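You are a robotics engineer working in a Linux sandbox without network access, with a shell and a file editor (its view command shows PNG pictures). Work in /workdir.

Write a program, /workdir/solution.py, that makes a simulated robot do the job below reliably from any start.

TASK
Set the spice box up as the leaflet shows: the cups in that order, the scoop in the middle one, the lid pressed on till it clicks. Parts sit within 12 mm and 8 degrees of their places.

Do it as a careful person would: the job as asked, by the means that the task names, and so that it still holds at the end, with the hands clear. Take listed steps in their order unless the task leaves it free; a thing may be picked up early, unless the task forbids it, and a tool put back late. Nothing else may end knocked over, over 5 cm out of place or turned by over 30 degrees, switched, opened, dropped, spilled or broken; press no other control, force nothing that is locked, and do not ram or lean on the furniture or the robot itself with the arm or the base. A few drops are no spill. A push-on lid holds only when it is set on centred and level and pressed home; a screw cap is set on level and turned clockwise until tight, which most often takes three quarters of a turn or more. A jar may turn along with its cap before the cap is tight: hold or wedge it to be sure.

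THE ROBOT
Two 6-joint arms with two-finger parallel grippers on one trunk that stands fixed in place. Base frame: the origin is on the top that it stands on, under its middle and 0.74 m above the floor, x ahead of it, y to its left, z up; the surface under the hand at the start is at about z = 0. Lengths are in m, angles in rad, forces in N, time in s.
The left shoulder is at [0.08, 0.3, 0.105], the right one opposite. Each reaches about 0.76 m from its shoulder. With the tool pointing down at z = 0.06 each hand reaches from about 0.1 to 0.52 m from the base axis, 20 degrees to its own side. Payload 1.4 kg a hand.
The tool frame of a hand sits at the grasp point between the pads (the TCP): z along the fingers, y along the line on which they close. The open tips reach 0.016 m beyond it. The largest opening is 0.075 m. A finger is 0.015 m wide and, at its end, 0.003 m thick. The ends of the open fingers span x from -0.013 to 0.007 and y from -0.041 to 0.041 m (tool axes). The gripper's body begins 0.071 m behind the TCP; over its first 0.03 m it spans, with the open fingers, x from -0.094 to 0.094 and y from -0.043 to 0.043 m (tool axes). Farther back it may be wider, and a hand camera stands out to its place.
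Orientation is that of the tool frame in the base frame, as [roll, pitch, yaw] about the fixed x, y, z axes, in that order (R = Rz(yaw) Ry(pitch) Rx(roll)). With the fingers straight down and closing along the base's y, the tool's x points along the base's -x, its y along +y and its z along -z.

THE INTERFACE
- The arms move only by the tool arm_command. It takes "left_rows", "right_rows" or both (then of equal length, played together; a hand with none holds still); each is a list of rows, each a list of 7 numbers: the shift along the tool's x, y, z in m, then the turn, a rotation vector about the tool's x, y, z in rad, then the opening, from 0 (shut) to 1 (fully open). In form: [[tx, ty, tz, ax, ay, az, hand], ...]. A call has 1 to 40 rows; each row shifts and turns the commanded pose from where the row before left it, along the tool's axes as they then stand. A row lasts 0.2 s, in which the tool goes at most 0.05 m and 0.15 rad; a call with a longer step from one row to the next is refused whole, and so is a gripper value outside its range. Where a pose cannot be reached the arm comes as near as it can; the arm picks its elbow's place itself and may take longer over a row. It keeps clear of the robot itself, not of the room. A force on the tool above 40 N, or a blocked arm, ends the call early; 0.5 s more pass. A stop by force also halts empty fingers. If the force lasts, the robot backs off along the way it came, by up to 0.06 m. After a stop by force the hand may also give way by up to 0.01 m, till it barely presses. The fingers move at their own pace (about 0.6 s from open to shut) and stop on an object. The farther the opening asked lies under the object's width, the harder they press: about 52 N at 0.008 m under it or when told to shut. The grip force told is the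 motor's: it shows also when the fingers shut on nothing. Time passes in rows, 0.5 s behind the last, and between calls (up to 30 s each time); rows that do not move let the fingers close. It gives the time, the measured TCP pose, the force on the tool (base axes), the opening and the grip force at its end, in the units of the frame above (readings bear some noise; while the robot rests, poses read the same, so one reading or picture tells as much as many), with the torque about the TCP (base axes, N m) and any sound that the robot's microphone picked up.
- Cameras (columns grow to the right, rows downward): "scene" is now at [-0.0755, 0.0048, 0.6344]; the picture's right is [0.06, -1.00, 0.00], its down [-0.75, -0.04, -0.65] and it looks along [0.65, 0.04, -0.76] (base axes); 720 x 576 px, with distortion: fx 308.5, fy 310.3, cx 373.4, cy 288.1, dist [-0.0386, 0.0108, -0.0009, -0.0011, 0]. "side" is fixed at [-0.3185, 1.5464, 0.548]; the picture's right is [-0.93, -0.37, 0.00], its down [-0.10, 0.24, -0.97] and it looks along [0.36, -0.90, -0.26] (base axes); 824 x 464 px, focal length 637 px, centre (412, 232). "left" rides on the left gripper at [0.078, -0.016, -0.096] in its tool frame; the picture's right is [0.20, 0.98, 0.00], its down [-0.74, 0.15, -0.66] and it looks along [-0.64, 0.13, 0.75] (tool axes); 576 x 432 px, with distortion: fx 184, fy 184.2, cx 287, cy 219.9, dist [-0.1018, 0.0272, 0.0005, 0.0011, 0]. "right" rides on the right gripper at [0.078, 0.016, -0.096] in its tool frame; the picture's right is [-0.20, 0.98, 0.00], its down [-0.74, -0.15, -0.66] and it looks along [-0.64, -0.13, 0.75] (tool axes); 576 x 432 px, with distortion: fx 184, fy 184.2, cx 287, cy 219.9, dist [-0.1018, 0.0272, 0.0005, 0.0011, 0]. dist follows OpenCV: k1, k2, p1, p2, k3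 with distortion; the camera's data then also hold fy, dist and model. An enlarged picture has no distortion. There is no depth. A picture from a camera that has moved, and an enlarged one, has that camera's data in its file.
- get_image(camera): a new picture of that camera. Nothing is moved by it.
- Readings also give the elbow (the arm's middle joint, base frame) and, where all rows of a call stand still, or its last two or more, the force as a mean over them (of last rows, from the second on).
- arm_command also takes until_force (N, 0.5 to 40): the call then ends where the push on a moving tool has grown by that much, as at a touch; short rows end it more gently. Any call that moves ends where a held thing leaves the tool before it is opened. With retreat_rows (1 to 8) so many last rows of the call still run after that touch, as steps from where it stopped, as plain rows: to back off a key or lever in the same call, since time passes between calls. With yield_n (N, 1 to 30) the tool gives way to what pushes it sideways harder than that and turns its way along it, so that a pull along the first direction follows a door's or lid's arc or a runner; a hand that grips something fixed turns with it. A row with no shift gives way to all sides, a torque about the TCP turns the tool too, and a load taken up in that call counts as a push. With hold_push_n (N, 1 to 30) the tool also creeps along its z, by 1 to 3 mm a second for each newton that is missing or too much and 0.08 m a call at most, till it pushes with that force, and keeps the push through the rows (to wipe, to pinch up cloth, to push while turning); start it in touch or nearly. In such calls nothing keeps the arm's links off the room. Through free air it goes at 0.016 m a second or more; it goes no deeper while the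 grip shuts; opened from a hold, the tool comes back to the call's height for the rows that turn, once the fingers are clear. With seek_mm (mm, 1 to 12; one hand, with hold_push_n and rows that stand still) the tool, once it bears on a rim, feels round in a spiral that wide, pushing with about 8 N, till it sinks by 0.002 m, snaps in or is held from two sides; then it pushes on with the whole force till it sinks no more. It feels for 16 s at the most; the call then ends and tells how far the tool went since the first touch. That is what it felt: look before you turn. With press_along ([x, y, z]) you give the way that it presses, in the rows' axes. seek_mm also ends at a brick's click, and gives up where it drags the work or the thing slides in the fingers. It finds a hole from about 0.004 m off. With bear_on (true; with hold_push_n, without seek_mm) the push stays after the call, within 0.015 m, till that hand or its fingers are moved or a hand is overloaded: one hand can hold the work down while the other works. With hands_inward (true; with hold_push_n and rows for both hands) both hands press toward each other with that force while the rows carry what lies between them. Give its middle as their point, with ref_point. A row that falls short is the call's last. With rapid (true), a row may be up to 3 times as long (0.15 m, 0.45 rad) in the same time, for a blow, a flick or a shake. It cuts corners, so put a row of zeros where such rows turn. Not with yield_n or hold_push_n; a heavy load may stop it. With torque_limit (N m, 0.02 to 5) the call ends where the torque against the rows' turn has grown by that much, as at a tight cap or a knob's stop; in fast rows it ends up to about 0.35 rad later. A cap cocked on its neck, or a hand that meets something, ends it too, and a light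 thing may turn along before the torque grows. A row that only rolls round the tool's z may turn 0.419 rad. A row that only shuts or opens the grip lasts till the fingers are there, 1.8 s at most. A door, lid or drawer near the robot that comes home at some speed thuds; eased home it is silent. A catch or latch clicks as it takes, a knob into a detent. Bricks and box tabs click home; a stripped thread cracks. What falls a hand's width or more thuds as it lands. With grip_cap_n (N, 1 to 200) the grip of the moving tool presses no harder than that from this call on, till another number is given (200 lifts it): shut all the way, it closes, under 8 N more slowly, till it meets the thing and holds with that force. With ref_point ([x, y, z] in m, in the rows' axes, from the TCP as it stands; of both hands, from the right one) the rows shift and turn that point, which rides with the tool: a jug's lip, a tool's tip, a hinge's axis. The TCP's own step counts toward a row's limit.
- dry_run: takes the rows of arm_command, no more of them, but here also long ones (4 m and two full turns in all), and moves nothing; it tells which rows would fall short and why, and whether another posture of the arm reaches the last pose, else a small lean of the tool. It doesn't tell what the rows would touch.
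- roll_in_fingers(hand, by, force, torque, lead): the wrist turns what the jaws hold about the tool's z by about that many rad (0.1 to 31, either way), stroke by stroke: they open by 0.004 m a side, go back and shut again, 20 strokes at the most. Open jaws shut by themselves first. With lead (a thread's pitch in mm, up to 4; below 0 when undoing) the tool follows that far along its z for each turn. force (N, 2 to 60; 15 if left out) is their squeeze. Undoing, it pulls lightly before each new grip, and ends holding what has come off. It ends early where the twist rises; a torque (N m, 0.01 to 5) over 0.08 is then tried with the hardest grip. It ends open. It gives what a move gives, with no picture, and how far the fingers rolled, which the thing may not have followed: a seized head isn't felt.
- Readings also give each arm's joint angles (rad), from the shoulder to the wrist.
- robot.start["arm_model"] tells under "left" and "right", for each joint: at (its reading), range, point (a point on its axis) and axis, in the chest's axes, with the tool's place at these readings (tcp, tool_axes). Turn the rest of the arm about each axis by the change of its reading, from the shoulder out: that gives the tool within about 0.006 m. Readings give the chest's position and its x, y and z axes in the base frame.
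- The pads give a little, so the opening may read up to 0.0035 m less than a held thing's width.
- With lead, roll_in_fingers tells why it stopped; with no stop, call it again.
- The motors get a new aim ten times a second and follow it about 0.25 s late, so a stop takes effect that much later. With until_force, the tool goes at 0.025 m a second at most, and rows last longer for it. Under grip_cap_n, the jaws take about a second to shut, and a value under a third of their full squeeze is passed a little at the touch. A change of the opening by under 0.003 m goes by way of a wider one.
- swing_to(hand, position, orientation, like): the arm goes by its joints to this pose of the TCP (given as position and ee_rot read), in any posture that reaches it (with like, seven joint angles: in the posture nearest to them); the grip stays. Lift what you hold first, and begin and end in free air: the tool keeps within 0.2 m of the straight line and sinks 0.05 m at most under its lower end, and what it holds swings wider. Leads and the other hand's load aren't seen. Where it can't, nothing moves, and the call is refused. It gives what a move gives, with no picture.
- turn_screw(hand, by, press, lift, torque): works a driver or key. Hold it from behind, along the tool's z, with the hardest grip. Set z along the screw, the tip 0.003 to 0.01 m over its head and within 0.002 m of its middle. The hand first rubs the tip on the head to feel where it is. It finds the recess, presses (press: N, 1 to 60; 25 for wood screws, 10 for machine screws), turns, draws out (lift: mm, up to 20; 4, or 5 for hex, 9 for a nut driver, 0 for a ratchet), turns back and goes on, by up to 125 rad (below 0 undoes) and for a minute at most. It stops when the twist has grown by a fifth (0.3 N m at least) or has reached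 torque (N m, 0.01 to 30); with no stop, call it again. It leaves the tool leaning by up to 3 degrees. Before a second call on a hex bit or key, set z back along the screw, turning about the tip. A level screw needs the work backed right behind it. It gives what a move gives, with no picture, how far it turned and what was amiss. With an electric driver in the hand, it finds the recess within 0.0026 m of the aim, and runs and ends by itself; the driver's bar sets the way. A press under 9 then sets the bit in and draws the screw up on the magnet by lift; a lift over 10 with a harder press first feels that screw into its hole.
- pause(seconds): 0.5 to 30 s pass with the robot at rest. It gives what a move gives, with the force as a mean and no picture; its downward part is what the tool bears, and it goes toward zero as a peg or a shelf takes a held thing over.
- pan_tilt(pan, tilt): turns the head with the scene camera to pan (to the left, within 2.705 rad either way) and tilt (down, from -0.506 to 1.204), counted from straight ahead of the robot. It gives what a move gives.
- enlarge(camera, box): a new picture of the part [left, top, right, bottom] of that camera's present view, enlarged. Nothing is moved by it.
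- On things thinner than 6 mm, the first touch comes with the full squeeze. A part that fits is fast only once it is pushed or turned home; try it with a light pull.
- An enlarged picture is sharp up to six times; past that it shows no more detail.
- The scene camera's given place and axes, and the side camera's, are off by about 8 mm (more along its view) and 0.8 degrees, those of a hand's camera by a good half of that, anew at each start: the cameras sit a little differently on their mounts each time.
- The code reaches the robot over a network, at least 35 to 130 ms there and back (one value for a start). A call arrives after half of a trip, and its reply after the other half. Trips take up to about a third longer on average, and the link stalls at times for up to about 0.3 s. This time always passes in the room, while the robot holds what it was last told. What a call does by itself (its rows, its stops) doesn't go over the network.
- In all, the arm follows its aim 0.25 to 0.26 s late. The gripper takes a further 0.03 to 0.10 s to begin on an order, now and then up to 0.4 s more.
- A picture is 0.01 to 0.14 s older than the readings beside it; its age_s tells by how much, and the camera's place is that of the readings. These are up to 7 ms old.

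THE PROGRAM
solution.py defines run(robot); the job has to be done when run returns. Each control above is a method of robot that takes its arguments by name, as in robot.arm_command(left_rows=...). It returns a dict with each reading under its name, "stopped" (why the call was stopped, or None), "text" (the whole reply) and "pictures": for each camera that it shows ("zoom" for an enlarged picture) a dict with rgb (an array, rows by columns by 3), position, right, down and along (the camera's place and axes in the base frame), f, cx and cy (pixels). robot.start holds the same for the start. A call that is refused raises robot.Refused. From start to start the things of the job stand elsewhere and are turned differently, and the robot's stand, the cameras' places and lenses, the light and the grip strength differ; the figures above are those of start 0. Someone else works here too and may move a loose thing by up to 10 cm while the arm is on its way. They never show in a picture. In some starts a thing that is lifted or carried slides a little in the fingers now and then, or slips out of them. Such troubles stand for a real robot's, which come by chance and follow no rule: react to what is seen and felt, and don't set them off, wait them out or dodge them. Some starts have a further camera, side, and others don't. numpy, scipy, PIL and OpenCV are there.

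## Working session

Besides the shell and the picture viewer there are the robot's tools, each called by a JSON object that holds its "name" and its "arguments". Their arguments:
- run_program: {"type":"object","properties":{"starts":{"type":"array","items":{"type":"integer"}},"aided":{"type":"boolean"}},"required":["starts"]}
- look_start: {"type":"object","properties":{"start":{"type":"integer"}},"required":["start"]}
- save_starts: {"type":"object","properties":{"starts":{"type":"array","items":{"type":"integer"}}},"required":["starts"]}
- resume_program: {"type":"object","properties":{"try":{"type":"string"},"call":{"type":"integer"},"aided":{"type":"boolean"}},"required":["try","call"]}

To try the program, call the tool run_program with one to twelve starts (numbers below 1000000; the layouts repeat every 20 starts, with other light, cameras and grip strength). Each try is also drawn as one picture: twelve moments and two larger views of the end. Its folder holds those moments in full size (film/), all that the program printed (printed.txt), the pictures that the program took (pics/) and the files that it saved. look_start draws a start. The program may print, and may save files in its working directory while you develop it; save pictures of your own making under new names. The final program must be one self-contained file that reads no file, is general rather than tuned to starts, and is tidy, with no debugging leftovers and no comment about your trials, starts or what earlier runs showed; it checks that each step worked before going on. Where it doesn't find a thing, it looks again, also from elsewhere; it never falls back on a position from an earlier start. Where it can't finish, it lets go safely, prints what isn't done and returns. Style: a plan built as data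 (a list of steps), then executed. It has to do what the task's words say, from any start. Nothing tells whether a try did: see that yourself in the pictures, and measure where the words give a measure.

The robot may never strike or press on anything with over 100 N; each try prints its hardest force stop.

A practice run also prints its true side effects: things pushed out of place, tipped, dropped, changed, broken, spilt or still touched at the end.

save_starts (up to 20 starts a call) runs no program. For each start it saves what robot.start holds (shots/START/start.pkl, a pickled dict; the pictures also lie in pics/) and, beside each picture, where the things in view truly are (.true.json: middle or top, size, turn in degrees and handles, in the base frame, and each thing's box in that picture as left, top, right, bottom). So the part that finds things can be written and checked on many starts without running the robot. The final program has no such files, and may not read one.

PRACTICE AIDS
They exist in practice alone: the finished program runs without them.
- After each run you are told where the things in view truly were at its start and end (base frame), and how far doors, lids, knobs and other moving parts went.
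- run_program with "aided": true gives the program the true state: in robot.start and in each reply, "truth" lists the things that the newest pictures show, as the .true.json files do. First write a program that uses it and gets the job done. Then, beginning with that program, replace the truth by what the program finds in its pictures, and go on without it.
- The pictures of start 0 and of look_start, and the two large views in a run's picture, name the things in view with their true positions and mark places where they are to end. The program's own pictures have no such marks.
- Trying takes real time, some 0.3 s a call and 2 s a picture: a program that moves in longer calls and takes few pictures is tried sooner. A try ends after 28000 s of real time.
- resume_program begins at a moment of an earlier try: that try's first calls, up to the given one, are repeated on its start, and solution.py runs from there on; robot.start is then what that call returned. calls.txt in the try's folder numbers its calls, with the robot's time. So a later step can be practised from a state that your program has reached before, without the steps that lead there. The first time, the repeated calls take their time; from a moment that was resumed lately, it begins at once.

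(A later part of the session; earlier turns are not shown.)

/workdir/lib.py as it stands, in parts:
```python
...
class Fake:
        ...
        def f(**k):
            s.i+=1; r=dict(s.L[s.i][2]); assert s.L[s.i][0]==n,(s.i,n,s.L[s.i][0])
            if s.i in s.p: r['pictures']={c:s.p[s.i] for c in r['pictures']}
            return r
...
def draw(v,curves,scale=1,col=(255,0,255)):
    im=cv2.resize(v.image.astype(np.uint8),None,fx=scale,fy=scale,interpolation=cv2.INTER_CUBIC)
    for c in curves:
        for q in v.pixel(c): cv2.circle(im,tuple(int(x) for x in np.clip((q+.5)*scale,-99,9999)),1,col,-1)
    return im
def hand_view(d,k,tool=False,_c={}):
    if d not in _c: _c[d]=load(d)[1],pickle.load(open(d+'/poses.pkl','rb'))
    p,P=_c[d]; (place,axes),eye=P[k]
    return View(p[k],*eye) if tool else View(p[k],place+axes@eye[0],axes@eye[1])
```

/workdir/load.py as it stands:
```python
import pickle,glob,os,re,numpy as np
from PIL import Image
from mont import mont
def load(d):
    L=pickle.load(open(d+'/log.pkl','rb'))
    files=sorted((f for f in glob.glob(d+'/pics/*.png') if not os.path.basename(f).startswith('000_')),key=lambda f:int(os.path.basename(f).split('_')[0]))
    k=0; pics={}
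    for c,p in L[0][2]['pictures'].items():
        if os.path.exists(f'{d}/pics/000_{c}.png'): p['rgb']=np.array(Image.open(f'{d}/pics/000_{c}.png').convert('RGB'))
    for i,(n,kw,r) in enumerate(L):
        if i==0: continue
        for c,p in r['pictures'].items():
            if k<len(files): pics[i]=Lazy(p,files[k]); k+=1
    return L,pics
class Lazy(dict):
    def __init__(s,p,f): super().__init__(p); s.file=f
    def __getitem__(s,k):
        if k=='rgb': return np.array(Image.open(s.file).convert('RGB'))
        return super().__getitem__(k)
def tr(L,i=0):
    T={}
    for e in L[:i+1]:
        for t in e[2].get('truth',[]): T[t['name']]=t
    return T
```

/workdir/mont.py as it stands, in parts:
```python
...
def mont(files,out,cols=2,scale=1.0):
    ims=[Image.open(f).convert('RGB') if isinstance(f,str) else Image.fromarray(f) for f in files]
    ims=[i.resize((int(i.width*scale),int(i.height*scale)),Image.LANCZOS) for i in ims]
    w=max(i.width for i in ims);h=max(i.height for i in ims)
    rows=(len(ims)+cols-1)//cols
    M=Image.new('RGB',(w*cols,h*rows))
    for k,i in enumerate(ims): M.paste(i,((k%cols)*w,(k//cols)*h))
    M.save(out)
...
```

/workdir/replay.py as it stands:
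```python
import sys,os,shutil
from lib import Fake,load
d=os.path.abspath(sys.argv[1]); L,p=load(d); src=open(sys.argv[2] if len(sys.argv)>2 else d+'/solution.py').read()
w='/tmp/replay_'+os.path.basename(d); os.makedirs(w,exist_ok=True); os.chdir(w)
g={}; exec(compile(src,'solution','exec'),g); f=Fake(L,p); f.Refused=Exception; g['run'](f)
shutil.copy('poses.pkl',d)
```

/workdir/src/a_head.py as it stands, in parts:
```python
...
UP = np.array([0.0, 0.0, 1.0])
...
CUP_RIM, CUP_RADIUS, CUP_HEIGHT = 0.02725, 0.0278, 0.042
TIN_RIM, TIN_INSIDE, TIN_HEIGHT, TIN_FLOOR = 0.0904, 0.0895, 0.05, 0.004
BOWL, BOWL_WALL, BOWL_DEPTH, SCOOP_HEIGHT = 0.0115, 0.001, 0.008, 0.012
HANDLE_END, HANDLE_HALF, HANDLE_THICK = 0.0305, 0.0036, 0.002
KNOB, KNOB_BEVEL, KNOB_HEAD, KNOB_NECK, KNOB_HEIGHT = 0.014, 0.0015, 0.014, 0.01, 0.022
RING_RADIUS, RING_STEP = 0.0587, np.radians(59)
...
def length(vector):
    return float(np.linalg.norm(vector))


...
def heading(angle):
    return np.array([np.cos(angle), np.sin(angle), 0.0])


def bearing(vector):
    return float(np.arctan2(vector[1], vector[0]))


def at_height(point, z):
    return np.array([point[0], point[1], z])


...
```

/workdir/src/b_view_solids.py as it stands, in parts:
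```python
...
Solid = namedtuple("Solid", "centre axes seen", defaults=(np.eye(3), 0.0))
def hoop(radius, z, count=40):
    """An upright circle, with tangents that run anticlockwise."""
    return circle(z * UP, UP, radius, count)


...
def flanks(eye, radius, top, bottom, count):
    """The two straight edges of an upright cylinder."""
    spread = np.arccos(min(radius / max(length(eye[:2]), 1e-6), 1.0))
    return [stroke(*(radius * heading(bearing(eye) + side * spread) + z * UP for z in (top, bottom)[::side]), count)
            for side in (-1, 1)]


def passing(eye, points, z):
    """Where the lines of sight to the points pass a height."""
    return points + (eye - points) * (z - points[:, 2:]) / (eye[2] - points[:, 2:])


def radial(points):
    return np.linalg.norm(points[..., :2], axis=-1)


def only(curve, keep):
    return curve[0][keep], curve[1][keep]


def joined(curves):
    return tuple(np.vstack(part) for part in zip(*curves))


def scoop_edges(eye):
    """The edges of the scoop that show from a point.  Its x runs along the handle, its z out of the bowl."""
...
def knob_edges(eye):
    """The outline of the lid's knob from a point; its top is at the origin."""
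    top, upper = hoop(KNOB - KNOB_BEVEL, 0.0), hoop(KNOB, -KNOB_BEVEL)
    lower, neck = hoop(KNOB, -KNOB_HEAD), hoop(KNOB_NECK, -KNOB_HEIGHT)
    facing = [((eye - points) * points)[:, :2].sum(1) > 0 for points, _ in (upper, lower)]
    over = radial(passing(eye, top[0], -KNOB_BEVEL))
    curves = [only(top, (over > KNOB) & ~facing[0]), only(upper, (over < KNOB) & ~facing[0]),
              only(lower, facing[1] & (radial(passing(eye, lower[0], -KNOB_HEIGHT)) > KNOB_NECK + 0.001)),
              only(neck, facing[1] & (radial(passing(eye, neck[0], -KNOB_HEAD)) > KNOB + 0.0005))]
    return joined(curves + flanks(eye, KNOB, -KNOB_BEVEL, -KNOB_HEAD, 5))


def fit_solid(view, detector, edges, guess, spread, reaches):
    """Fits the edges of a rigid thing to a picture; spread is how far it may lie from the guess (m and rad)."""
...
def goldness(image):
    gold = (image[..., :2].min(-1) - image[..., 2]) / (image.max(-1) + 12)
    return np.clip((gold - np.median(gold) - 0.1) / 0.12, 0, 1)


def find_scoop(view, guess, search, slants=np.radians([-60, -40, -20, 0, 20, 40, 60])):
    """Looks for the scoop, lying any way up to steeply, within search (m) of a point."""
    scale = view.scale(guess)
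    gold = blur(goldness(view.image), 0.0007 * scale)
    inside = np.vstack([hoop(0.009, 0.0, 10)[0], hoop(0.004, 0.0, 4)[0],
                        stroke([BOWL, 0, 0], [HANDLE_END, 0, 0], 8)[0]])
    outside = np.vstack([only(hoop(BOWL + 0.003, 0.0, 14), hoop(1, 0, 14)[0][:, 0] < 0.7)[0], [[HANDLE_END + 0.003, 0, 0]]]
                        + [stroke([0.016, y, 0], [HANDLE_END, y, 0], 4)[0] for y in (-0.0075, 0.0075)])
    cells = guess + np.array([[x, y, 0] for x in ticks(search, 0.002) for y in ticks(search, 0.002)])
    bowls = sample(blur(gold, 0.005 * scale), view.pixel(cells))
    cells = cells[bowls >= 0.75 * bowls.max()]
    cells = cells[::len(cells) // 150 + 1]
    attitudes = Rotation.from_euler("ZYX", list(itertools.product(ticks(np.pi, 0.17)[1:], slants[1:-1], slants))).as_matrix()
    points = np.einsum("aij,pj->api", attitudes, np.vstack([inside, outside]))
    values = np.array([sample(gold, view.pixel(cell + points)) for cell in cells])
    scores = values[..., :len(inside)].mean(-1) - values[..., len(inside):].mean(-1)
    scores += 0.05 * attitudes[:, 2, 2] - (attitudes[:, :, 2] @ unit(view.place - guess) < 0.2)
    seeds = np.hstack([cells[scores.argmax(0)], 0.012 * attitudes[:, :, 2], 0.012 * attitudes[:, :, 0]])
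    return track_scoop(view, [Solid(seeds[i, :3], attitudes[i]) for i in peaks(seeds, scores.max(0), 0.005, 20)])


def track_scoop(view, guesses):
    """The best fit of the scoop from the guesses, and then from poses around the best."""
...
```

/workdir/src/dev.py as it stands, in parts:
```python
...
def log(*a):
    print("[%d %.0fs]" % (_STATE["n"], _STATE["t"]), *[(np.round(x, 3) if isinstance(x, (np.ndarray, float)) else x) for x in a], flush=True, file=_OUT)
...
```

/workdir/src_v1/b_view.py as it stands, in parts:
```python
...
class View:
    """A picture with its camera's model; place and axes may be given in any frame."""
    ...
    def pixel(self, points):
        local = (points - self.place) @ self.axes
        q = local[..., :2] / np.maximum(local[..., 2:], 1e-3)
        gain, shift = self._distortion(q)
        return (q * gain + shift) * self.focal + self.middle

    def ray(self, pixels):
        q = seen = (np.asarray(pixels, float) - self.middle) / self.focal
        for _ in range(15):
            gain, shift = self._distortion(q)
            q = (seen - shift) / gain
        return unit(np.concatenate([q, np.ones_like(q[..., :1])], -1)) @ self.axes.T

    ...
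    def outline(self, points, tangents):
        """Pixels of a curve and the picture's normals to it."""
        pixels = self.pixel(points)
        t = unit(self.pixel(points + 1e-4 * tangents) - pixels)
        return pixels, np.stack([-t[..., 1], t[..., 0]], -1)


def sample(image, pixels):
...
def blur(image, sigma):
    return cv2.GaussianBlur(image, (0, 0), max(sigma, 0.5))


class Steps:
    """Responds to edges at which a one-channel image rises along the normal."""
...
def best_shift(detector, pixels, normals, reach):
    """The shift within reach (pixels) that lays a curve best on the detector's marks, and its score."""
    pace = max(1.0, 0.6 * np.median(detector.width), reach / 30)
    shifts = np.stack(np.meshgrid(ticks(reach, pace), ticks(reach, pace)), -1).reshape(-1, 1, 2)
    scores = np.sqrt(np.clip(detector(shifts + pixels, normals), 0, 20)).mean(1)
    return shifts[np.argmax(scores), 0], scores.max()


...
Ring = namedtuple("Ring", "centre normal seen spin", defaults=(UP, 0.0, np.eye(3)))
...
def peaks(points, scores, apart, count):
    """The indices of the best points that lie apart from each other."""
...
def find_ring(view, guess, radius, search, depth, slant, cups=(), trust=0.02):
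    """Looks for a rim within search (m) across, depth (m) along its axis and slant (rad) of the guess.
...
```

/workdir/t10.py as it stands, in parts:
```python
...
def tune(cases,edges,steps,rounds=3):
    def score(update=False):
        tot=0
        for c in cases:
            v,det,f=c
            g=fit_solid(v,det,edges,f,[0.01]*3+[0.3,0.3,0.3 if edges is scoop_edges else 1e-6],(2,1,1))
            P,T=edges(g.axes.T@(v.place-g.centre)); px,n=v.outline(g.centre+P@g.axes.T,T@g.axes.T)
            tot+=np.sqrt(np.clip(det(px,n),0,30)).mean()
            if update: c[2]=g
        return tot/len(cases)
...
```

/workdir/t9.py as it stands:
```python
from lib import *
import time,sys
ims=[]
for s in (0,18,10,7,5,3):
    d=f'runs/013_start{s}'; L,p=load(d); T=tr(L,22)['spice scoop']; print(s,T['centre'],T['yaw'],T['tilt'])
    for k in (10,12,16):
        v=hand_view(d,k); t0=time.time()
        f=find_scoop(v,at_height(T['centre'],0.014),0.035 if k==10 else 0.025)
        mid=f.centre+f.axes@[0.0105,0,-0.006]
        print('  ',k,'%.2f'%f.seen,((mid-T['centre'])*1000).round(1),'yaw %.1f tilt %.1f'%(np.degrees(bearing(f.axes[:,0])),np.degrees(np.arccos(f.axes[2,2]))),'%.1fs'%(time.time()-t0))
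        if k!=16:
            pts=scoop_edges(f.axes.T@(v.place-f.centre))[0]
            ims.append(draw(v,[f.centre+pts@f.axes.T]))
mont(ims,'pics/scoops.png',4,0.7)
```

```bash
cd /workdir && python - <<'E'
s=open('/workdir/src/b_view_solids.py').read()
s=s.replace('''    return track_scoop(view, [Solid(seeds[i, :3], attitudes[i]) for i in peaks(seeds, scores.max(0), 0.005, 20)])
''','''    level = np.where(attitudes[:, 2, 2] > 0.99, scores.max(0), -np.inf)
    chosen = peaks(seeds, scores.max(0), 0.005, 16) + peaks(seeds, level, 0.001, 4)
    return track_scoop(view, [Solid(seeds[i, :3], attitudes[i]) for i in chosen])
''')
s+='''

def find_knob(view, guess, search, slant):
    """Looks for the lid's dark knob within search (m) and slant (rad) of a guess."""
    scale = view.scale(guess.centre)
    detector = Steps(60 * np.log(view.image.sum(-1) + 30), max(0.0006 * scale, 1.8))
    rough = Steps(detector.image, 0.002 * scale)
    points, tangents = knob_edges(guess.axes.T @ (view.place - guess.centre))
    fits = []
    for far in (-0.1, 0, 0.1):
        centre = guess.centre + far * (guess.centre - view.place)
        pixels, normals = view.outline(centre + points @ guess.axes.T, tangents @ guess.axes.T)
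        shift, _ = best_shift(rough, pixels, normals, search * scale)
        centre = view.place + view.ray(view.pixel(centre) + shift) * length(centre - view.place)
        fits.append(fit_solid(view, detector, knob_edges, Solid(centre, guess.axes), [0.01] * 3 + [slant, slant, 1e-6],
                              (5, 4, 3, 2, 1)))
    return max(fits, key=lambda fit: fit.seen)
'''
s=s.replace('''    curves = [only(top, (over > KNOB) & ~facing[0]), only(upper, (over < KNOB) & ~facing[0]),
              only(lower, facing[1] & (radial(passing(eye, lower[0], -KNOB_HEIGHT)) > KNOB_NECK + 0.001)),
              only(neck, facing[1] & (radial(passing(eye, neck[0], -KNOB_HEAD)) > KNOB + 0.0005))]
    return joined(curves + flanks(eye, KNOB, -KNOB_BEVEL, -KNOB_HEAD, 5))
''','''    curves = [only(top, (over > KNOB) & ~facing[0]), only(upper, (over < KNOB) & ~facing[0]),
              only(lower, facing[1] & (radial(passing(eye, lower[0], -KNOB_HEIGHT)) > KNOB_NECK + 0.001)),
              only(neck, facing[1] & (radial(passing(eye, neck[0], -KNOB_HEAD)) > KNOB + 0.0005))]
    return joined(curves + flanks(eye, KNOB, -KNOB_BEVEL, -KNOB_HEAD, 5))
''')
open('/workdir/src/b_view_solids.py','w').write(s)
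E
python t9.py | grep -A1 "^5"; cat > t11.py <<'E'
from t10 import *
cases=[];ims=[]
for s in (0,18,10,7,5,3):
    d=f'runs/013_start{s}'; L,p=load(d); T=tr(L,22)['spice tin lid']; top=at_height(T['centre'],0.041)
    for k in (19,21,22):
        v=hand_view(d,k); f=find_knob(v,Solid(top),0.02,0.05)
        print(s,k,'%.2f'%f.seen,((f.centre-top)*1000).round(1),np.degrees(f.axes[:2,2]).round(1))
        if k==22:
            cases.append([v,Steps(60*np.log(v.image.sum(-1)+30),0.0005*v.scale(f.centre)),f])
            ims.append(draw(v,[f.centre+knob_edges(f.axes.T@(v.place-f.centre))[0]@f.axes.T]))
mont(ims,'pics/lids.png',3,0.8)
E
python t11.py
```

```text
5 [0.251, -0.204, 0.01] -126.0 0
   10 0.77 [  7.4   1.  -10.6] yaw -130.6 tilt 6.3 1.2s
0 19 0.79 [-20.1  -0.4  14.2] [3.2 0.6]
0 21 0.79 [-11.3   3.    9.1] [2.9 1. ]
0 22 0.68 [-11.9   2.9   9.8] [3.2 0.4]
18 19 0.79 [-18.4   1.   15.5] [3.1 0.3]
18 21 0.81 [-10.3   0.4  10. ] [ 3.  -0.5]
18 22 0.62 [-10.7   0.5  10.6] [3.2 0.2]
10 19 0.77 [-15.5   7.9  16.8] [ 1.6 -1.8]
10 21 0.76 [-8.5  4.5 11.7] [ 2.  -1.2]
10 22 0.62 [-9.5  5.2 12.9] [ 1.7 -1.8]
7 19 0.76 [-18.2 -10.   17.4] [2.4 1.8]
7 21 0.81 [-12.4  -4.9  10.9] [3.1 1.3]
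7 22 0.66 [-12.7  -5.2  11.4] [3.2 1.3]
5 19 0.81 [-17.8   1.7  15.3] [ 3.1 -0.3]
5 21 0.81 [-9.1  2.5 10.3] [ 2.9 -0.2]
5 22 0.62 [-9.8  2.6 11.2] [ 3.3 -0.5]
3 19 0.80 [-16.5  -5.1  15.5] [2.8 0.4]
3 21 0.81 [-10.2   0.    9.4] [3.3 0.4]
3 22 0.62 [-11.4   0.   11.3] [3.5 0.5]
```

View /workdir/pics/lids.png

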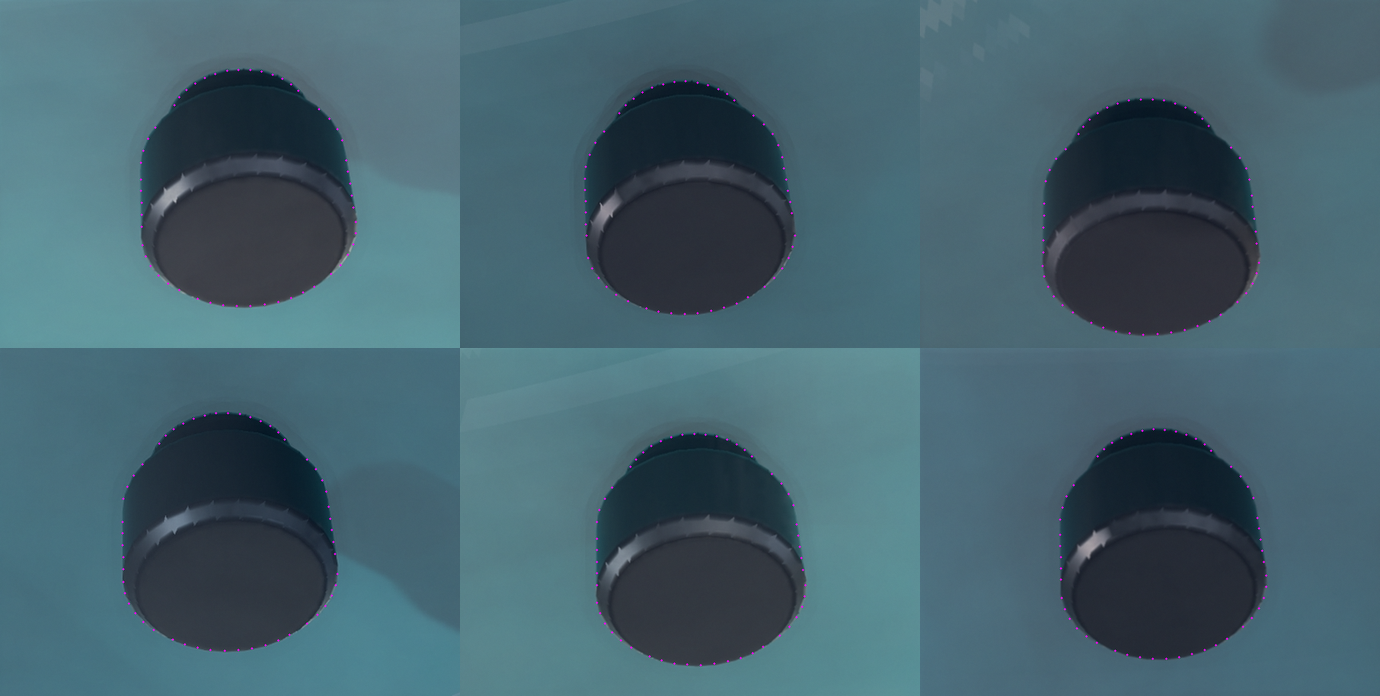

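```bash
cd /workdir && sed -i 's/0.014, 0.0015, 0.014, 0.01, 0.022/0.016, 0.0018, 0.016, 0.0115, 0.025/' src/a_head.py && sed -i 's/\[0.3,0.3,0.3 if edges is scoop_edges else 1e-6\]/([0.3]*3 if edges is scoop_edges else [1e-4,1e-4,1e-6])/' t10.py && cat > t11.py <<'E'
from t10 import *
def go(slant,show):
    cases=[]
    for s in (0,18,10,7,5,3):
        d=f'runs/013_start{s}'; L,p=load(d); T=tr(L,22)['spice tin lid']; top=at_height(T['centre'],0.041); out=[]
        for k in (19,21,22):
            v=hand_view(d,k); f=find_knob(v,Solid(top),0.02,slant)
            out+=['%.2f'%f.seen,((f.centre-top)*1000).round(1),np.degrees(f.axes[:2,2]).round(1)]
            if k!=21: cases.append([v,Steps(60*np.log(v.image.sum(-1)+30),max(0.0005*v.scale(f.centre),1.8)),f])
        if show: print(s,*out)
    return cases
tune(go(1e-4,False),knob_edges,dict(KNOB_HEAD=6e-4,KNOB_HEIGHT=6e-4,KNOB_NECK=3e-4,KNOB_BEVEL=3e-4),4)
go(0.05,True)
E
python t11.py
```

```text
4.1193995 {'KNOB_HEAD': 15.4, 'KNOB_HEIGHT': 25.6, 'KNOB_NECK': 11.5, 'KNOB_BEVEL': 2.1}
4.1446576 {'KNOB_HEAD': 15.7, 'KNOB_HEIGHT': 25.6, 'KNOB_NECK': 11.65, 'KNOB_BEVEL': 1.95}
4.1538224 {'KNOB_HEAD': 15.85, 'KNOB_HEIGHT': 25.6, 'KNOB_NECK': 11.65, 'KNOB_BEVEL': 2.02}
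4.1546893 {'KNOB_HEAD': 15.85, 'KNOB_HEIGHT': 25.6, 'KNOB_NECK': 11.69, 'KNOB_BEVEL': 1.99}
0 0.82 [ 1.2 -1.9 -5.7] [-0.7  0.7] 0.81 [ 2.2  1.4 -4.2] [-0.8  1.1] 0.67 [ 1.   1.4 -3.2] [-1.4  0.8]
18 0.81 [ 2.3 -1.4 -4.3] [-1.7  0.7] 0.81 [ 2.1 -1.7 -3. ] [-0.4  0.4] 0.71 [ 1.4 -1.6 -2.5] [-1.3  0.6]
10 0.78 [ 3.4 -5.  -3.2] [-0.9 -0.1] 0.78 [ 3.3 -4.8 -1.8] [-1.2  0.6] 0.71 [ 2.2 -3.8 -0.2] [-1.3  0.7]
7 0.81 [ 3.2 -2.4 -3.4] [-1.   0.7] 0.81 [ 1.2 -1.  -3.1] [-0.1  0.2] 0.73 [ 0.7 -1.4 -2.5] [-0.9  0.2]
5 0.82 [ 2.9 -3.1 -4.5] [-1.   0.4] 0.81 [ 3.7 -1.  -3.1] [-0.6  0.3] 0.72 [ 2.7 -0.7 -2.1] [-1.4  0.9]
3 0.81 [ 4.3 -3.4 -6.5] [-1.4  0.4] 0.81 [ 3.3  0.5 -4.6] [-0.1  0.2] 0.69 [ 1.5  0.5 -2.4] [-1.1  0.3]
```

```bash
cd /workdir && sed -i 's/0.016, 0.0018, 0.016, 0.0115, 0.025/0.0156, 0.002, 0.0155, 0.0114, 0.025/; s/0.0115, 0.001, 0.008, 0.012/0.012, 0.00105, 0.0083, 0.012/; s/0.0305, 0.0036, 0.002/0.0318, 0.00375, 0.002/' src/a_head.py && cat > t12.py <<'E'
from t10 import *
ims=[]
def lid_edges(eye):
    top,foot=hoop(0.0965,-0.025,120),hoop(0.0965,-0.037,120)
    facing=((eye-top[0])*top[0])[:,:2].sum(1)>0
    return joined([only(top,~facing),only(foot,facing)])
for s in (0,18,10,7,5,3):
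    d=f'runs/013_start{s}'; L,p=load(d); T=tr(L,22)['spice tin lid']; top=at_height(T['centre'],0.041)
    for k in (19,21):
        v=hand_view(d,k); f=find_knob(hand_view(d,22) if k==21 else v,Solid(top),0.02,0.02)
        det=Steps(-4*v.image[...,0],2.5)
        g=fit_solid(v,det,lid_edges,f,[0.004]*3+[0.03,0.03,1e-6],(3,2,1,1))
        print(s,k,((f.centre-top)*1000).round(1),np.degrees(f.axes[:2,2]).round(1),'%.2f'%g.seen,((g.centre-f.centre)*1000).round(1),np.degrees(g.axes[:2,2]).round(1))
        if s in (0,7): ims.append(draw(v,[g.centre+lid_edges(g.axes.T@(v.place-g.centre))[0][::3]@g.axes.T],1.4))
mont(ims,'pics/lids.png',2,1)
E
python t12.py
```

```text
0 19 [-2.9 -1.7 -1.8] [-0.5  0.6] 0.94 [ 2.6 -0.1 -2.5] [0.8 0.7]
0 21 [-1.6  1.7 -0.6] [-0.8  0.6] 0.91 [ 2.4 -0.2 -2.4] [0.7 0.8]
18 19 [-1.7 -1.  -0.4] [-0.9  0.5] 0.90 [ 2.7 -0.3 -2.4] [1.  0.8]
18 21 [-1.  -1.2  0.2] [-0.9  0.6] 0.73 [ 2.4 -0.4 -2.2] [1.  0.6]
10 19 [-0.2 -2.4  0.7] [-0.5 -0.2] 0.93 [ 1.5 -0.7 -1.6] [0.6 0. ]
10 21 [-0.1 -2.1  2.4] [-0.7  0.3] 0.91 [ 2.  -1.4 -2.4] [0.5 0.1]
7 19 [-0.9 -3.9  0.6] [-0.6  0.7] 0.91 [ 3.6  1.1 -3.7] [0.6 0.7]
7 21 [-2.  -2.1  0.3] [-0.7  0.2] 0.90 [ 2.8  0.9 -3.3] [0.6 0.6]
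5 19 [-1.1 -2.2 -0.6] [-0.4  0.3] 0.79 [ 2.5 -0.5 -2.3] [1.1 0.4]
5 21 [ 0.2 -0.   0.6] [-0.9  0.7] 0.62 [ 2.6 -0.7 -2.2] [1.2 0.3]
3 19 [ 0.2 -3.8 -2.1] [-0.8  0.3] 0.94 [ 1.7  0.2 -1.5] [1.  0.6]
3 21 [-1.1  0.4  0.4] [-0.8  0.3] 0.87 [ 2.2  0.1 -2.8] [0.7 0.5]
```

View /workdir/pics/lids.png

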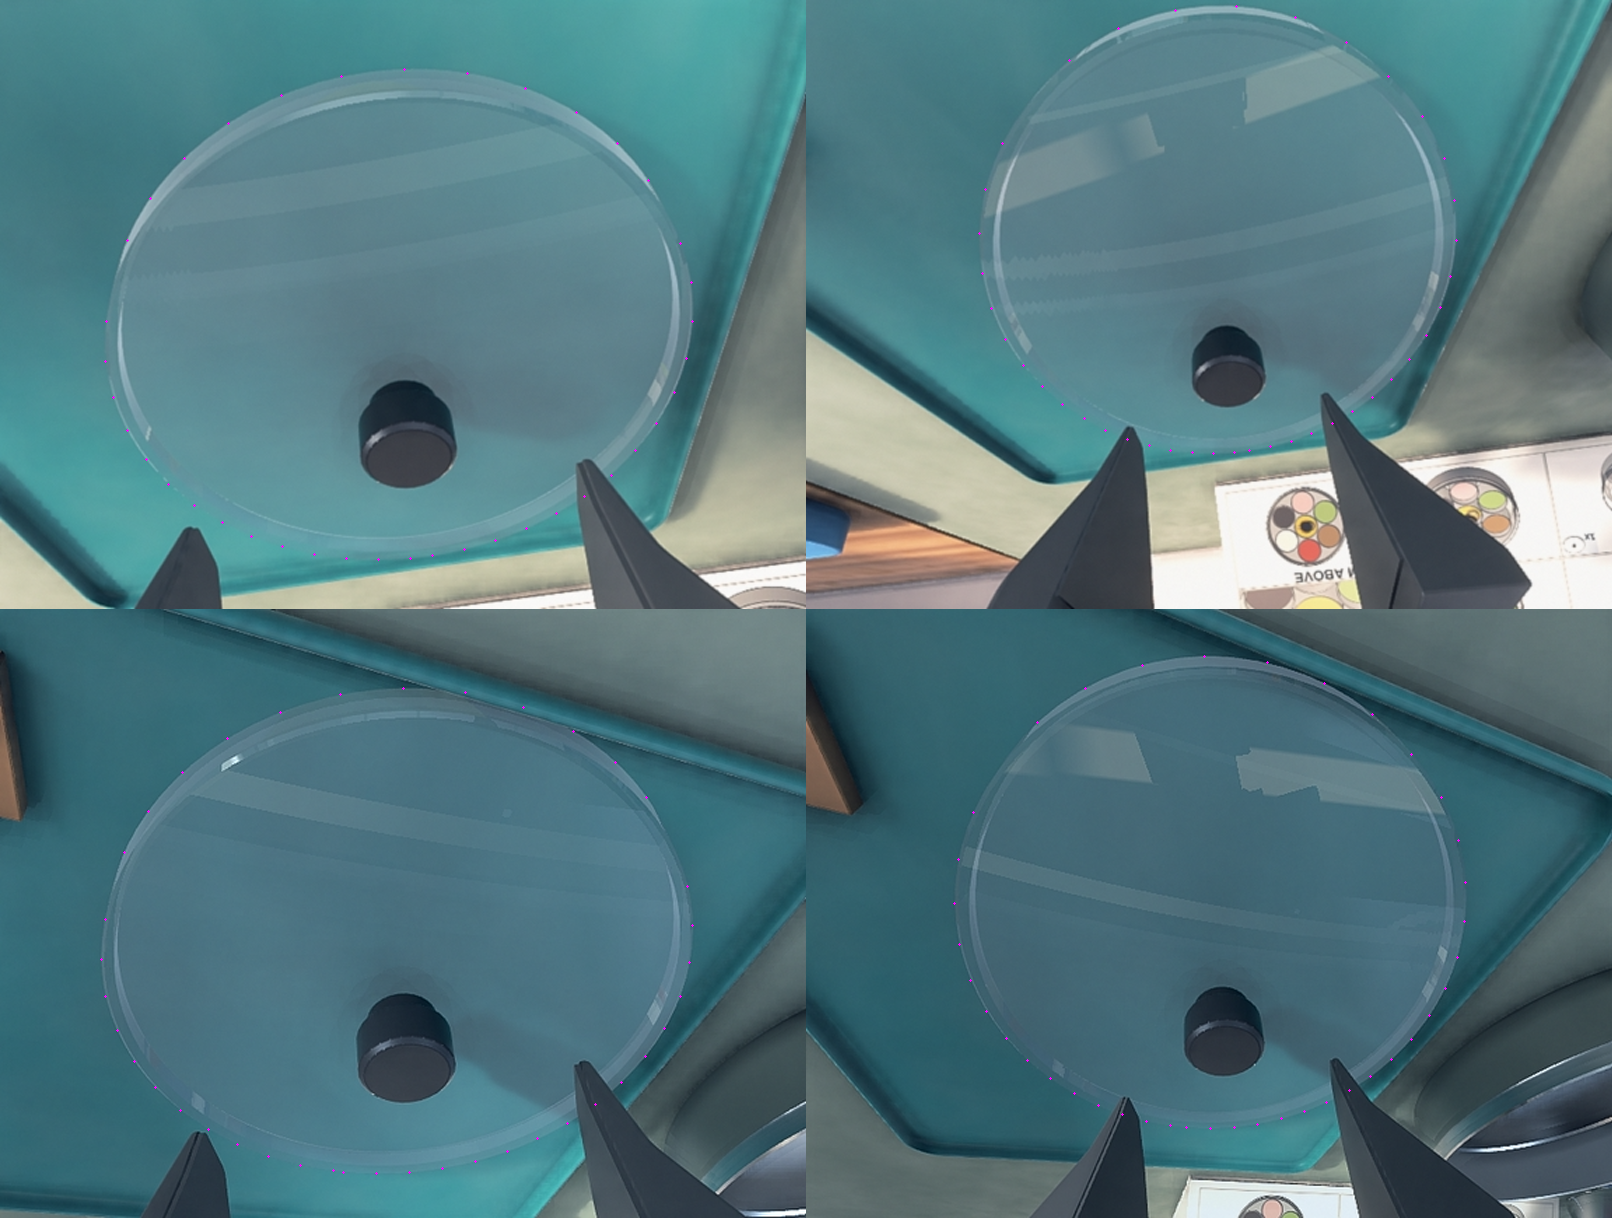

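```bash
cd /workdir && sed -i 's/0.0156, 0.002, 0.0155, 0.0114, 0.025/0.0159, 0.002, 0.0158, 0.0116, 0.0252/' src/a_head.py
cat > src/e_survey.py <<'E'

# ---------------------------------------------------------------- looking over the table

CELL = 0.001
TABLE = np.stack(np.meshgrid(np.arange(0.0, 0.7, CELL), np.arange(-0.76, 0.7, CELL), [0.0], indexing="ij"), -1)[:, :, 0]
TILES = [[left, top, left + 0.4, top + 0.4] for left in (0.0, 0.3, 0.6) for top in (0.2, 0.52)]


def from_above(views, images, z):
    """The images laid on a level plane; where several show a cell, the one that has it nearest its middle."""
    plan, best = None, np.zeros(TABLE.shape[:2])
    for view, image in zip(views, images):
        coarse = view.pixel(TABLE[::10, ::10] + [4.5 * CELL, 4.5 * CELL, z]).astype(np.float32)
        pixels = cv2.resize(coarse, None, fx=10, fy=10, interpolation=cv2.INTER_LINEAR)
        inset = np.minimum(pixels, view.size - 1 - pixels).min(-1)
        part = sample(image, pixels)
        plan = np.zeros_like(part) if plan is None else plan
        plan[inset > best], best = part[inset > best], np.maximum(best, inset)
    return plan


def shifted(plan, vector):
    matrix = np.array([[1, 0, -vector[1] / CELL], [0, 1, -vector[0] / CELL]])
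    return cv2.warpAffine(plan, matrix, plan.shape[::-1], borderMode=cv2.BORDER_REPLICATE)


def best_cells(scores, z, apart, count):
    """The places of the highest peaks of a plan."""
    tops = scores == cv2.dilate(scores, np.ones((15, 15)))
    tops &= scores > 0
    points = TABLE[tops] + z * UP
    return [points[i] for i in peaks(points, scores[tops], apart, count)] if tops.any() else []


def ring_scores(whiteness, radius):
    """How well a thin bright ring fits around each cell."""
    scores = np.zeros_like(whiteness)
    for way in map(heading, np.arange(24) * np.pi / 24):
        line = whiteness - np.maximum(shifted(whiteness, 0.003 * way), shifted(whiteness, -0.003 * way))
        line = blur(np.sqrt(np.clip(line, 0, 20)), 30 * radius)
        scores += shifted(line, radius * way) + shifted(line, -radius * way)
    return scores / 48


def spice_colour(view, top):
    """The colour of what a cup holds."""
    points = top + np.vstack([hoop(radius, -0.011, 24)[0] for radius in (0.005, 0.01, 0.015, 0.02)])
    in_sight = radial(passing(view.place, points, top[2]) - top) < 0.021
    return np.median(sample(view.image, view.pixel(points[in_sight])), 0)
E
cat > t13.py <<'E'
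from lib import *
import time,sys
N={"turmeric": "turmeric cup", "chilli": "red chilli cup", "coconut": "coconut cup", "mustard": "mustard seed cup", "pink salt": "pink salt cup","cardamom": "cardamom cup", "cumin": "cumin cup"}
COL={n:[] for n in N}
for s in (0,1,2,3,4,6,7,8,9,10):
    L,p=load(f'runs/007_start{s}'); T=tr(L,22); raw=View(p[13]); tiles=[View(p[k]) for k in range(14,20)]
    tops={n:at_height(T[m]['centre'],T[m]['foot_top_z'][1]) for n,m in N.items()}; tops['tin']=at_height(T['round spice tin']['centre'],0.05)
    t0=time.time()
    W=from_above(tiles,[v.image.min(2) for v in tiles],0.046)
    out=[]
    for rad,z,cnt in ((TIN_RIM,0.05,2),(CUP_RIM,0.044,9)):
        sc=ring_scores(W,rad)
        for c in best_cells(sc,z,0.04,cnt):
            n=min(tops,key=lambda n:length(tops[n]-c)); d=length(tops[n]-c)
            v=max(tiles,key=lambda v:np.minimum(v.pixel(c),v.size-v.pixel(c)).min())
            r=find_ring(v,Ring(c),rad,0.003,0.0,0.01,trust=0.003)
            out.append('%s %.1f/%.2f'%(n[:4] if d<0.03 else '??',sc[int(round(c[0]/CELL)),int(round((c[1]+.76)/CELL))],r.seen))
            if d<0.03 and n!='tin' and rad==CUP_RIM: COL[n].append(spice_colour(raw,r.centre))
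    print(s,' | '.join(out),'%.1fs'%(time.time()-t0))
for n in COL: print(n,' '.join('%d,%d,%d'%tuple(c) for c in COL[n]))
E
python t13.py
```

```text
0 tin 1.2/0.88 | ?? 0.8/0.41 | chil 3.5/1.00 | cumi 3.5/1.00 | coco 3.3/1.00 | must 3.2/1.00 | pink 3.1/0.94 | card 2.5/0.97 | turm 2.3/0.81 | ?? 1.9/0.69 | ?? 1.5/0.45 1.9s
1 tin 1.2/0.85 | ?? 0.8/0.29 | card 3.7/1.00 | cumi 3.7/1.00 | turm 3.7/1.00 | chil 3.6/1.00 | coco 3.2/1.00 | must 2.9/1.00 | pink 2.8/0.83 | ?? 1.5/0.50 | ?? 1.5/0.43 1.7s
2 tin 1.2/0.95 | ?? 0.7/0.20 | cumi 3.7/1.00 | pink 3.4/0.93 | must 3.2/0.99 | card 3.1/0.98 | chil 2.8/0.99 | coco 2.8/0.91 | ?? 1.4/0.38 | ?? 1.4/0.39 | ?? 1.3/0.44 1.8s
3 tin 1.5/0.93 | ?? 0.8/0.27 | cumi 3.7/1.00 | pink 3.5/1.00 | chil 3.0/1.00 | turm 3.0/0.98 | card 2.9/1.00 | must 2.8/0.96 | coco 2.7/0.90 | ?? 1.4/0.39 | ?? 1.4/0.40 1.8s
4 tin 1.1/0.69 | ?? 0.7/0.40 | card 3.4/1.00 | pink 3.3/0.99 | chil 3.3/0.98 | cumi 3.2/1.00 | turm 2.7/0.91 | must 2.6/0.91 | coco 2.4/0.93 | ?? 1.7/0.58 | ?? 1.5/0.49 2.8s
6 tin 1.3/0.91 | ?? 0.7/0.22 | cumi 3.8/1.00 | chil 3.6/1.00 | must 3.4/1.00 | card 3.3/1.00 | pink 3.1/0.97 | turm 2.9/0.84 | coco 2.7/0.86 | ?? 1.3/0.47 | ?? 1.3/0.43 1.7s
7 tin 1.0/0.72 | ?? 0.7/0.18 | must 3.7/1.00 | chil 3.4/1.00 | cumi 3.4/0.93 | turm 3.0/1.00 | card 2.9/0.79 | coco 2.2/0.93 | pink 2.0/0.69 | ?? 1.3/0.40 | ?? 1.3/0.49 1.7s
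8 tin 1.5/0.91 | ?? 0.8/0.33 | cumi 3.6/1.00 | chil 3.6/1.00 | pink 3.4/1.00 | turm 3.2/1.00 | card 2.6/0.88 | must 2.2/0.77 | coco 2.0/0.81 | ?? 1.5/0.53 | ?? 1.5/0.55 1.6s
9 tin 1.1/0.76 | ?? 0.8/0.24 | turm 3.5/1.00 | must 3.4/1.00 | chil 3.4/1.00 | pink 3.1/1.00 | coco 3.0/1.00 | card 2.7/1.00 | cumi 2.4/0.92 | ?? 1.4/0.53 | ?? 1.4/0.48 1.7s
10 tin 1.4/0.86 | ?? 0.7/0.24 | cumi 3.7/1.00 | must 3.6/1.00 | pink 3.4/1.00 | turm 3.4/0.89 | card 3.1/1.00 | chil 2.6/0.86 | coco 2.6/0.81 | ?? 1.6/0.53 | ?? 1.1/0.41 1.7s
turmeric 139,94,30 179,119,34 158,106,31 208,149,41 139,101,33 128,91,28 191,130,34 154,102,27 118,86,29
chilli 152,46,43 133,42,43 114,40,42 99,33,37 127,44,45 105,37,41 91,29,34 151,48,44 120,35,35 109,35,38
coconut 148,139,138 187,178,174 207,201,198 163,152,151 228,223,219 195,191,186 137,134,137 224,215,200 186,177,166 163,152,149
mustard 22,25,34 34,36,46 31,34,45 29,31,41 37,41,53 31,35,47 23,25,36 30,31,40 30,31,40 29,31,41
pink salt 160,104,110 152,103,110 187,128,141 130,92,102 202,142,157 177,120,130 122,87,97 190,125,127 155,107,117 137,97,103
cardamom 89,113,64 89,115,66 97,128,76 67,88,54 94,132,81 83,114,68 63,82,49 98,133,73 77,104,61 70,95,56
cumin 92,69,49 89,69,51 98,76,58 71,54,43 100,82,63 84,69,53 60,46,39 94,71,49 87,65,46 75,59,46
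```

```bash
cd /workdir && cat >> src/e_survey.py <<'E'


def spot_scores(plan, inner, outer):
    """By how much each cell stands out from its surroundings on nearly all sides."""
    plan = blur(plan, inner / CELL)
    around = np.sort([shifted(plan, outer * heading(angle)) for angle in np.arange(8) * np.pi / 4], 0)
    return plan - around[-2]
E
cat > t14.py <<'E'
from lib import *
import time,sys
for s in (0,1,2,3,4,6,7,8,9,10):
    L,p=load(f'runs/007_start{s}'); T=tr(L,22); raw=View(p[13]); tiles=[View(p[k]) for k in range(14,20)]
    cups=[np.array(t['centre']) for n,t in T.items() if n.endswith('cup')]
    out=[]
    for name,ims,z,inner,outer in (('spice tin lid',[-np.log(v.image.max(2)+10) for v in tiles],0.03,0.006,0.04),('spice scoop',[goldness(v.image) for v in tiles],0.01,0.005,0.03)):
        sc=spot_scores(from_above(tiles,ims,z),inner,outer); k=0
        for c in best_cells(sc,z,0.04,14):
            if min(length((c-q)[:2]) for q in cups)<0.05 or c[0]>0.55: continue
            d=length((c-T[name]['centre'])[:2]); k+=1
            if k<=4: out.append('%s %.2f'%('%s(%d)'%(name[-3:],d*1000) if d<0.04 else '%.2f,%.2f'%tuple(c[:2]),sc[int(round(c[0]/CELL)),int(round((c[1]+.76)/CELL))]))
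        out.append('||')
    lid=at_height(T['spice tin lid']['centre'],0.041); f=find_knob(View(p[21]),Solid(lid),0.025,0.02)
    sp=T['spice scoop']; g=find_scoop(View(p[22]),at_height(sp['centre'],0.014),0.03)
    print(s,' '.join(out),'knob %.2f'%f.seen,((f.centre-lid)*1000).round(),'scoop %.2f'%g.seen,((g.centre+g.axes@[0.01,0,-0.006]-sp['centre'])*1000).round(),'%.0f %.0f'%(np.degrees(bearing(g.axes[:,0])),np.degrees(np.arccos(g.axes[2,2]))),sp['yaw'],sp['tilt'])
E
python t14.py
```

```text
0 lid(22) 0.75 0.20,-0.28 0.62 0.09,-0.37 0.58 0.40,-0.05 0.50 || 0.28,-0.66 0.75 oop(32) 0.72 0.27,-0.45 0.40 0.39,-0.66 0.24 || knob 0.79 [-15. -14.   7.] scoop 0.37 [-34.   5.  49.] 92 12 94.0 57
1 0.07,-0.71 1.13 0.37,-0.26 0.83 0.10,-0.32 0.69 0.02,-0.35 0.63 || oop(31) 0.96 0.28,-0.39 0.80 0.08,-0.60 0.42 0.10,-0.65 0.30 || knob 0.81 [ -7.  20. -20.] scoop 0.75 [ -9.  21. -18.] 53 6 52.0 5
2 lid(14) 0.74 0.03,-0.39 0.58 0.11,-0.35 0.57 0.03,0.37 0.53 || oop(12) 0.95 0.29,-0.34 0.42 0.25,-0.54 0.31 0.40,-0.53 0.29 || knob 0.81 [-1.  1. -1.] scoop 0.71 [-3.  2.  2.] 10 0 8.0 0
3 lid(21) 0.80 0.12,-0.33 0.65 0.05,-0.36 0.63 0.04,0.38 0.53 || oop(19) 0.93 0.30,-0.56 0.62 0.31,-0.35 0.55 0.54,-0.56 0.07 || knob 0.81 [14. 11. -9.] scoop 0.86 [12. 12. -7.] 155 1 155.0 0
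4 lid(27) 0.78 0.11,0.35 0.76 0.03,-0.36 0.61 0.04,0.39 0.60 || oop(17) 0.78 0.13,-0.72 0.60 0.05,-0.73 0.29 0.23,0.56 0.19 || knob 0.81 [  3.   3. -13.] scoop 0.69 [  1.   6. -10.] -111 0 -110.0 0
6 lid(19) 0.83 0.10,-0.35 0.71 0.05,0.37 0.60 0.03,-0.39 0.56 || oop(15) 0.96 0.09,-0.64 0.58 0.29,-0.45 0.54 0.04,-0.62 0.30 || knob 0.81 [ -4. -14.  -5.] scoop 0.69 [ 2. -6. -5.] 82 1 82.0 0
7 lid(9) 0.69 0.12,-0.34 0.53 0.04,-0.38 0.50 0.05,0.36 0.50 || oop(20) 0.90 oop(33) 0.80 0.28,-0.54 0.46 0.11,-0.52 0.41 || knob 0.79 [ 14.  -5. -17.] scoop 0.79 [ 13.  -6. -16.] 93 0 93.0 0
8 lid(19) 0.76 0.04,-0.37 0.68 0.12,0.35 0.65 0.28,-0.55 0.60 || 0.54,-0.47 0.00 || knob 0.80 [10. -2. -9.] scoop 0.15 [  -6. -106. -108.] 118 45 -179.0 0
9 lid(6) 0.82 0.04,0.36 0.73 0.04,-0.40 0.72 0.11,0.33 0.62 || oop(26) 0.95 0.29,-0.41 0.57 0.35,-0.65 0.39 0.28,-0.08 0.16 || knob 0.81 [ 11. -15.  -1.] scoop 0.69 [  9. -15.  -0.] 104 0 105.0 0
10 lid(16) 0.72 0.04,-0.37 0.67 0.11,-0.34 0.64 0.45,-0.22 0.63 || 0.50,-0.33 0.20 0.55,-0.48 0.12 0.54,-0.21 0.11 || knob 0.78 [ 2. -1. -4.] scoop 0.14 [ 82. -29. -66.] 46 64 165.0 26
```

```bash
cd /workdir && python - <<'E'
from lib import *
ims=[]
for s in (0,1,4):
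    L,p=load(f'runs/007_start{s}'); v=View(p[22]); ims+=[p[22]['rgb'],np.repeat((goldness(v.image)*255).astype(np.uint8)[...,None],3,2)]
    T=tr(L,22); g=find_scoop(v,at_height(T['spice scoop']['centre'],0.014),0.03); print(v.scale(g.centre))
    ims[-2]=draw(v,[g.centre+scoop_edges(g.axes.T@(v.place-g.centre))[0]@g.axes.T])
mont(ims[0::2]+ims[1::2],'pics/scoops.png',3,0.6)
E
```

```text
7563.3295565708795
6517.980400685195
6300.646912409149
```

View /workdir/pics/scoops.png

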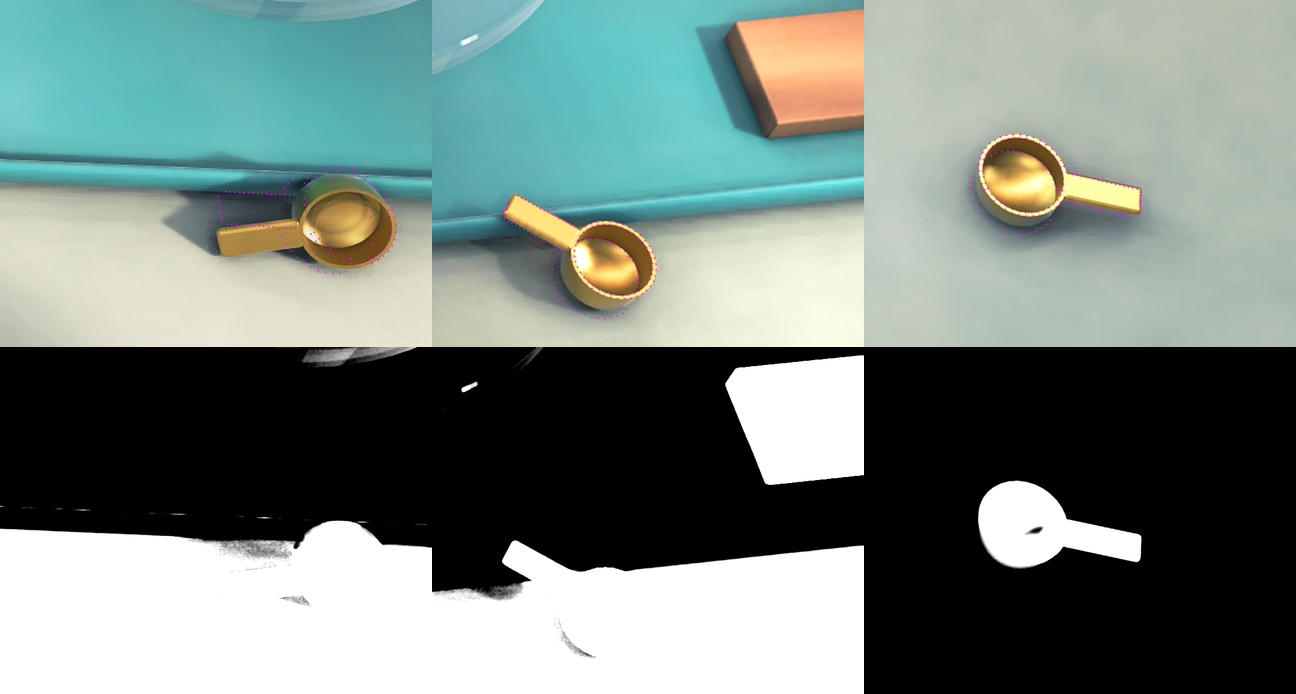

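```bash
cd /workdir && python - <<'E'
s=open('/workdir/src/b_view_solids.py').read()
s=s.replace("return np.clip((gold - np.median(gold) - 0.1) / 0.12, 0, 1)","return np.clip((gold - 0.17) / 0.12, 0, 1)")
open('/workdir/src/b_view_solids.py','w').write(s)
E
python t14.py | sed 's/.*|| \(.*\) ||/\1/'; python t9.py | awk '{printf "%s ", $0} NR%4==0{print ""}' | sed 's/  */ /g; s/\[[^]]*\]//g'
```

```text
oop(33) 0.89 0.29,-0.66 0.06 0.53,-0.66 0.00 knob 0.79 [-15. -14.   7.] scoop 0.84 [-18. -13.  12.] 94 56 94.0 57
oop(32) 0.91 0.10,-0.64 0.33 0.10,-0.69 0.25 0.09,-0.60 0.16 knob 0.81 [ -7.  20. -20.] scoop 0.75 [ -9.  21. -18.] 53 6 52.0 5
oop(12) 0.92 0.04,-0.53 0.00 knob 0.81 [-1.  1. -1.] scoop 0.71 [-3.  2.  2.] 10 0 8.0 0
oop(19) 0.91 0.30,-0.56 0.15 0.31,-0.36 0.03 knob 0.81 [14. 11. -9.] scoop 0.86 [12. 12. -7.] 155 1 155.0 0
oop(18) 0.89 0.53,-0.72 0.00 knob 0.81 [  3.   3. -13.] scoop 0.69 [  1.   6. -10.] -111 0 -110.0 0
oop(16) 0.91 knob 0.81 [ -4. -14.  -5.] scoop 0.67 [ 2. -6. -5.] 82 1 82.0 0
oop(15) 0.88 knob 0.79 [ 14.  -5. -17.] scoop 0.79 [ 13.  -6. -16.] 93 0 93.0 0
8 lid(19) 0.76 0.04,-0.37 0.68 0.12,0.35 0.65 0.28,-0.55 0.60 || || knob 0.80 [10. -2. -9.] scoop 0.15 [  -6. -106. -108.] 118 45 -179.0 0
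oop(26) 0.92 0.54,0.01 0.01 0.55,-0.64 0.00 knob 0.81 [ 11. -15.  -1.] scoop 0.69 [  9. -15.  -0.] 104 0 105.0 0
10 lid(16) 0.72 0.04,-0.37 0.67 0.11,-0.34 0.64 0.45,-0.22 0.63 || || knob 0.78 [ 2. -1. -4.] scoop 0.02 [-11. -43. -17.] 45 84 165.0 26
0  94.0 57 10 0.91  yaw 93.6 tilt 55.8 0.9s 12 0.84  yaw 93.7 tilt 56.4 0.9s 16 0.77  yaw 94.1 tilt 56.4 0.8s 
18  83.0 41 10 0.89  yaw 83.7 tilt 40.9 1.4s 12 0.87  yaw 84.3 tilt 41.0 1.3s 16 0.81  yaw 84.4 tilt 40.9 1.1s 
10  165.0 26 10 0.84  yaw 166.4 tilt 25.4 1.3s 12 0.50  yaw -62.5 tilt 25.0 1.2s 16 0.57  yaw 166.2 tilt 24.2 1.7s 
7  93.0 0 10 0.87  yaw 93.8 tilt 1.6 0.9s 12 0.70  yaw 93.9 tilt 1.8 1.9s 16 0.76  yaw 94.2 tilt 1.6 1.0s 
5  -126.0 0 10 0.95  yaw -126.3 tilt 0.6 1.0s 12 0.82  yaw -125.5 tilt 0.2 1.3s 16 0.65  yaw -126.1 tilt 1.5 1.7s 
3  155.0 0 10 0.93  yaw 153.7 tilt 0.4 1.3s 12 0.64  yaw 141.0 tilt 53.2 1.1s 16 0.70  yaw 154.7 tilt 0.9 1.6s 
```

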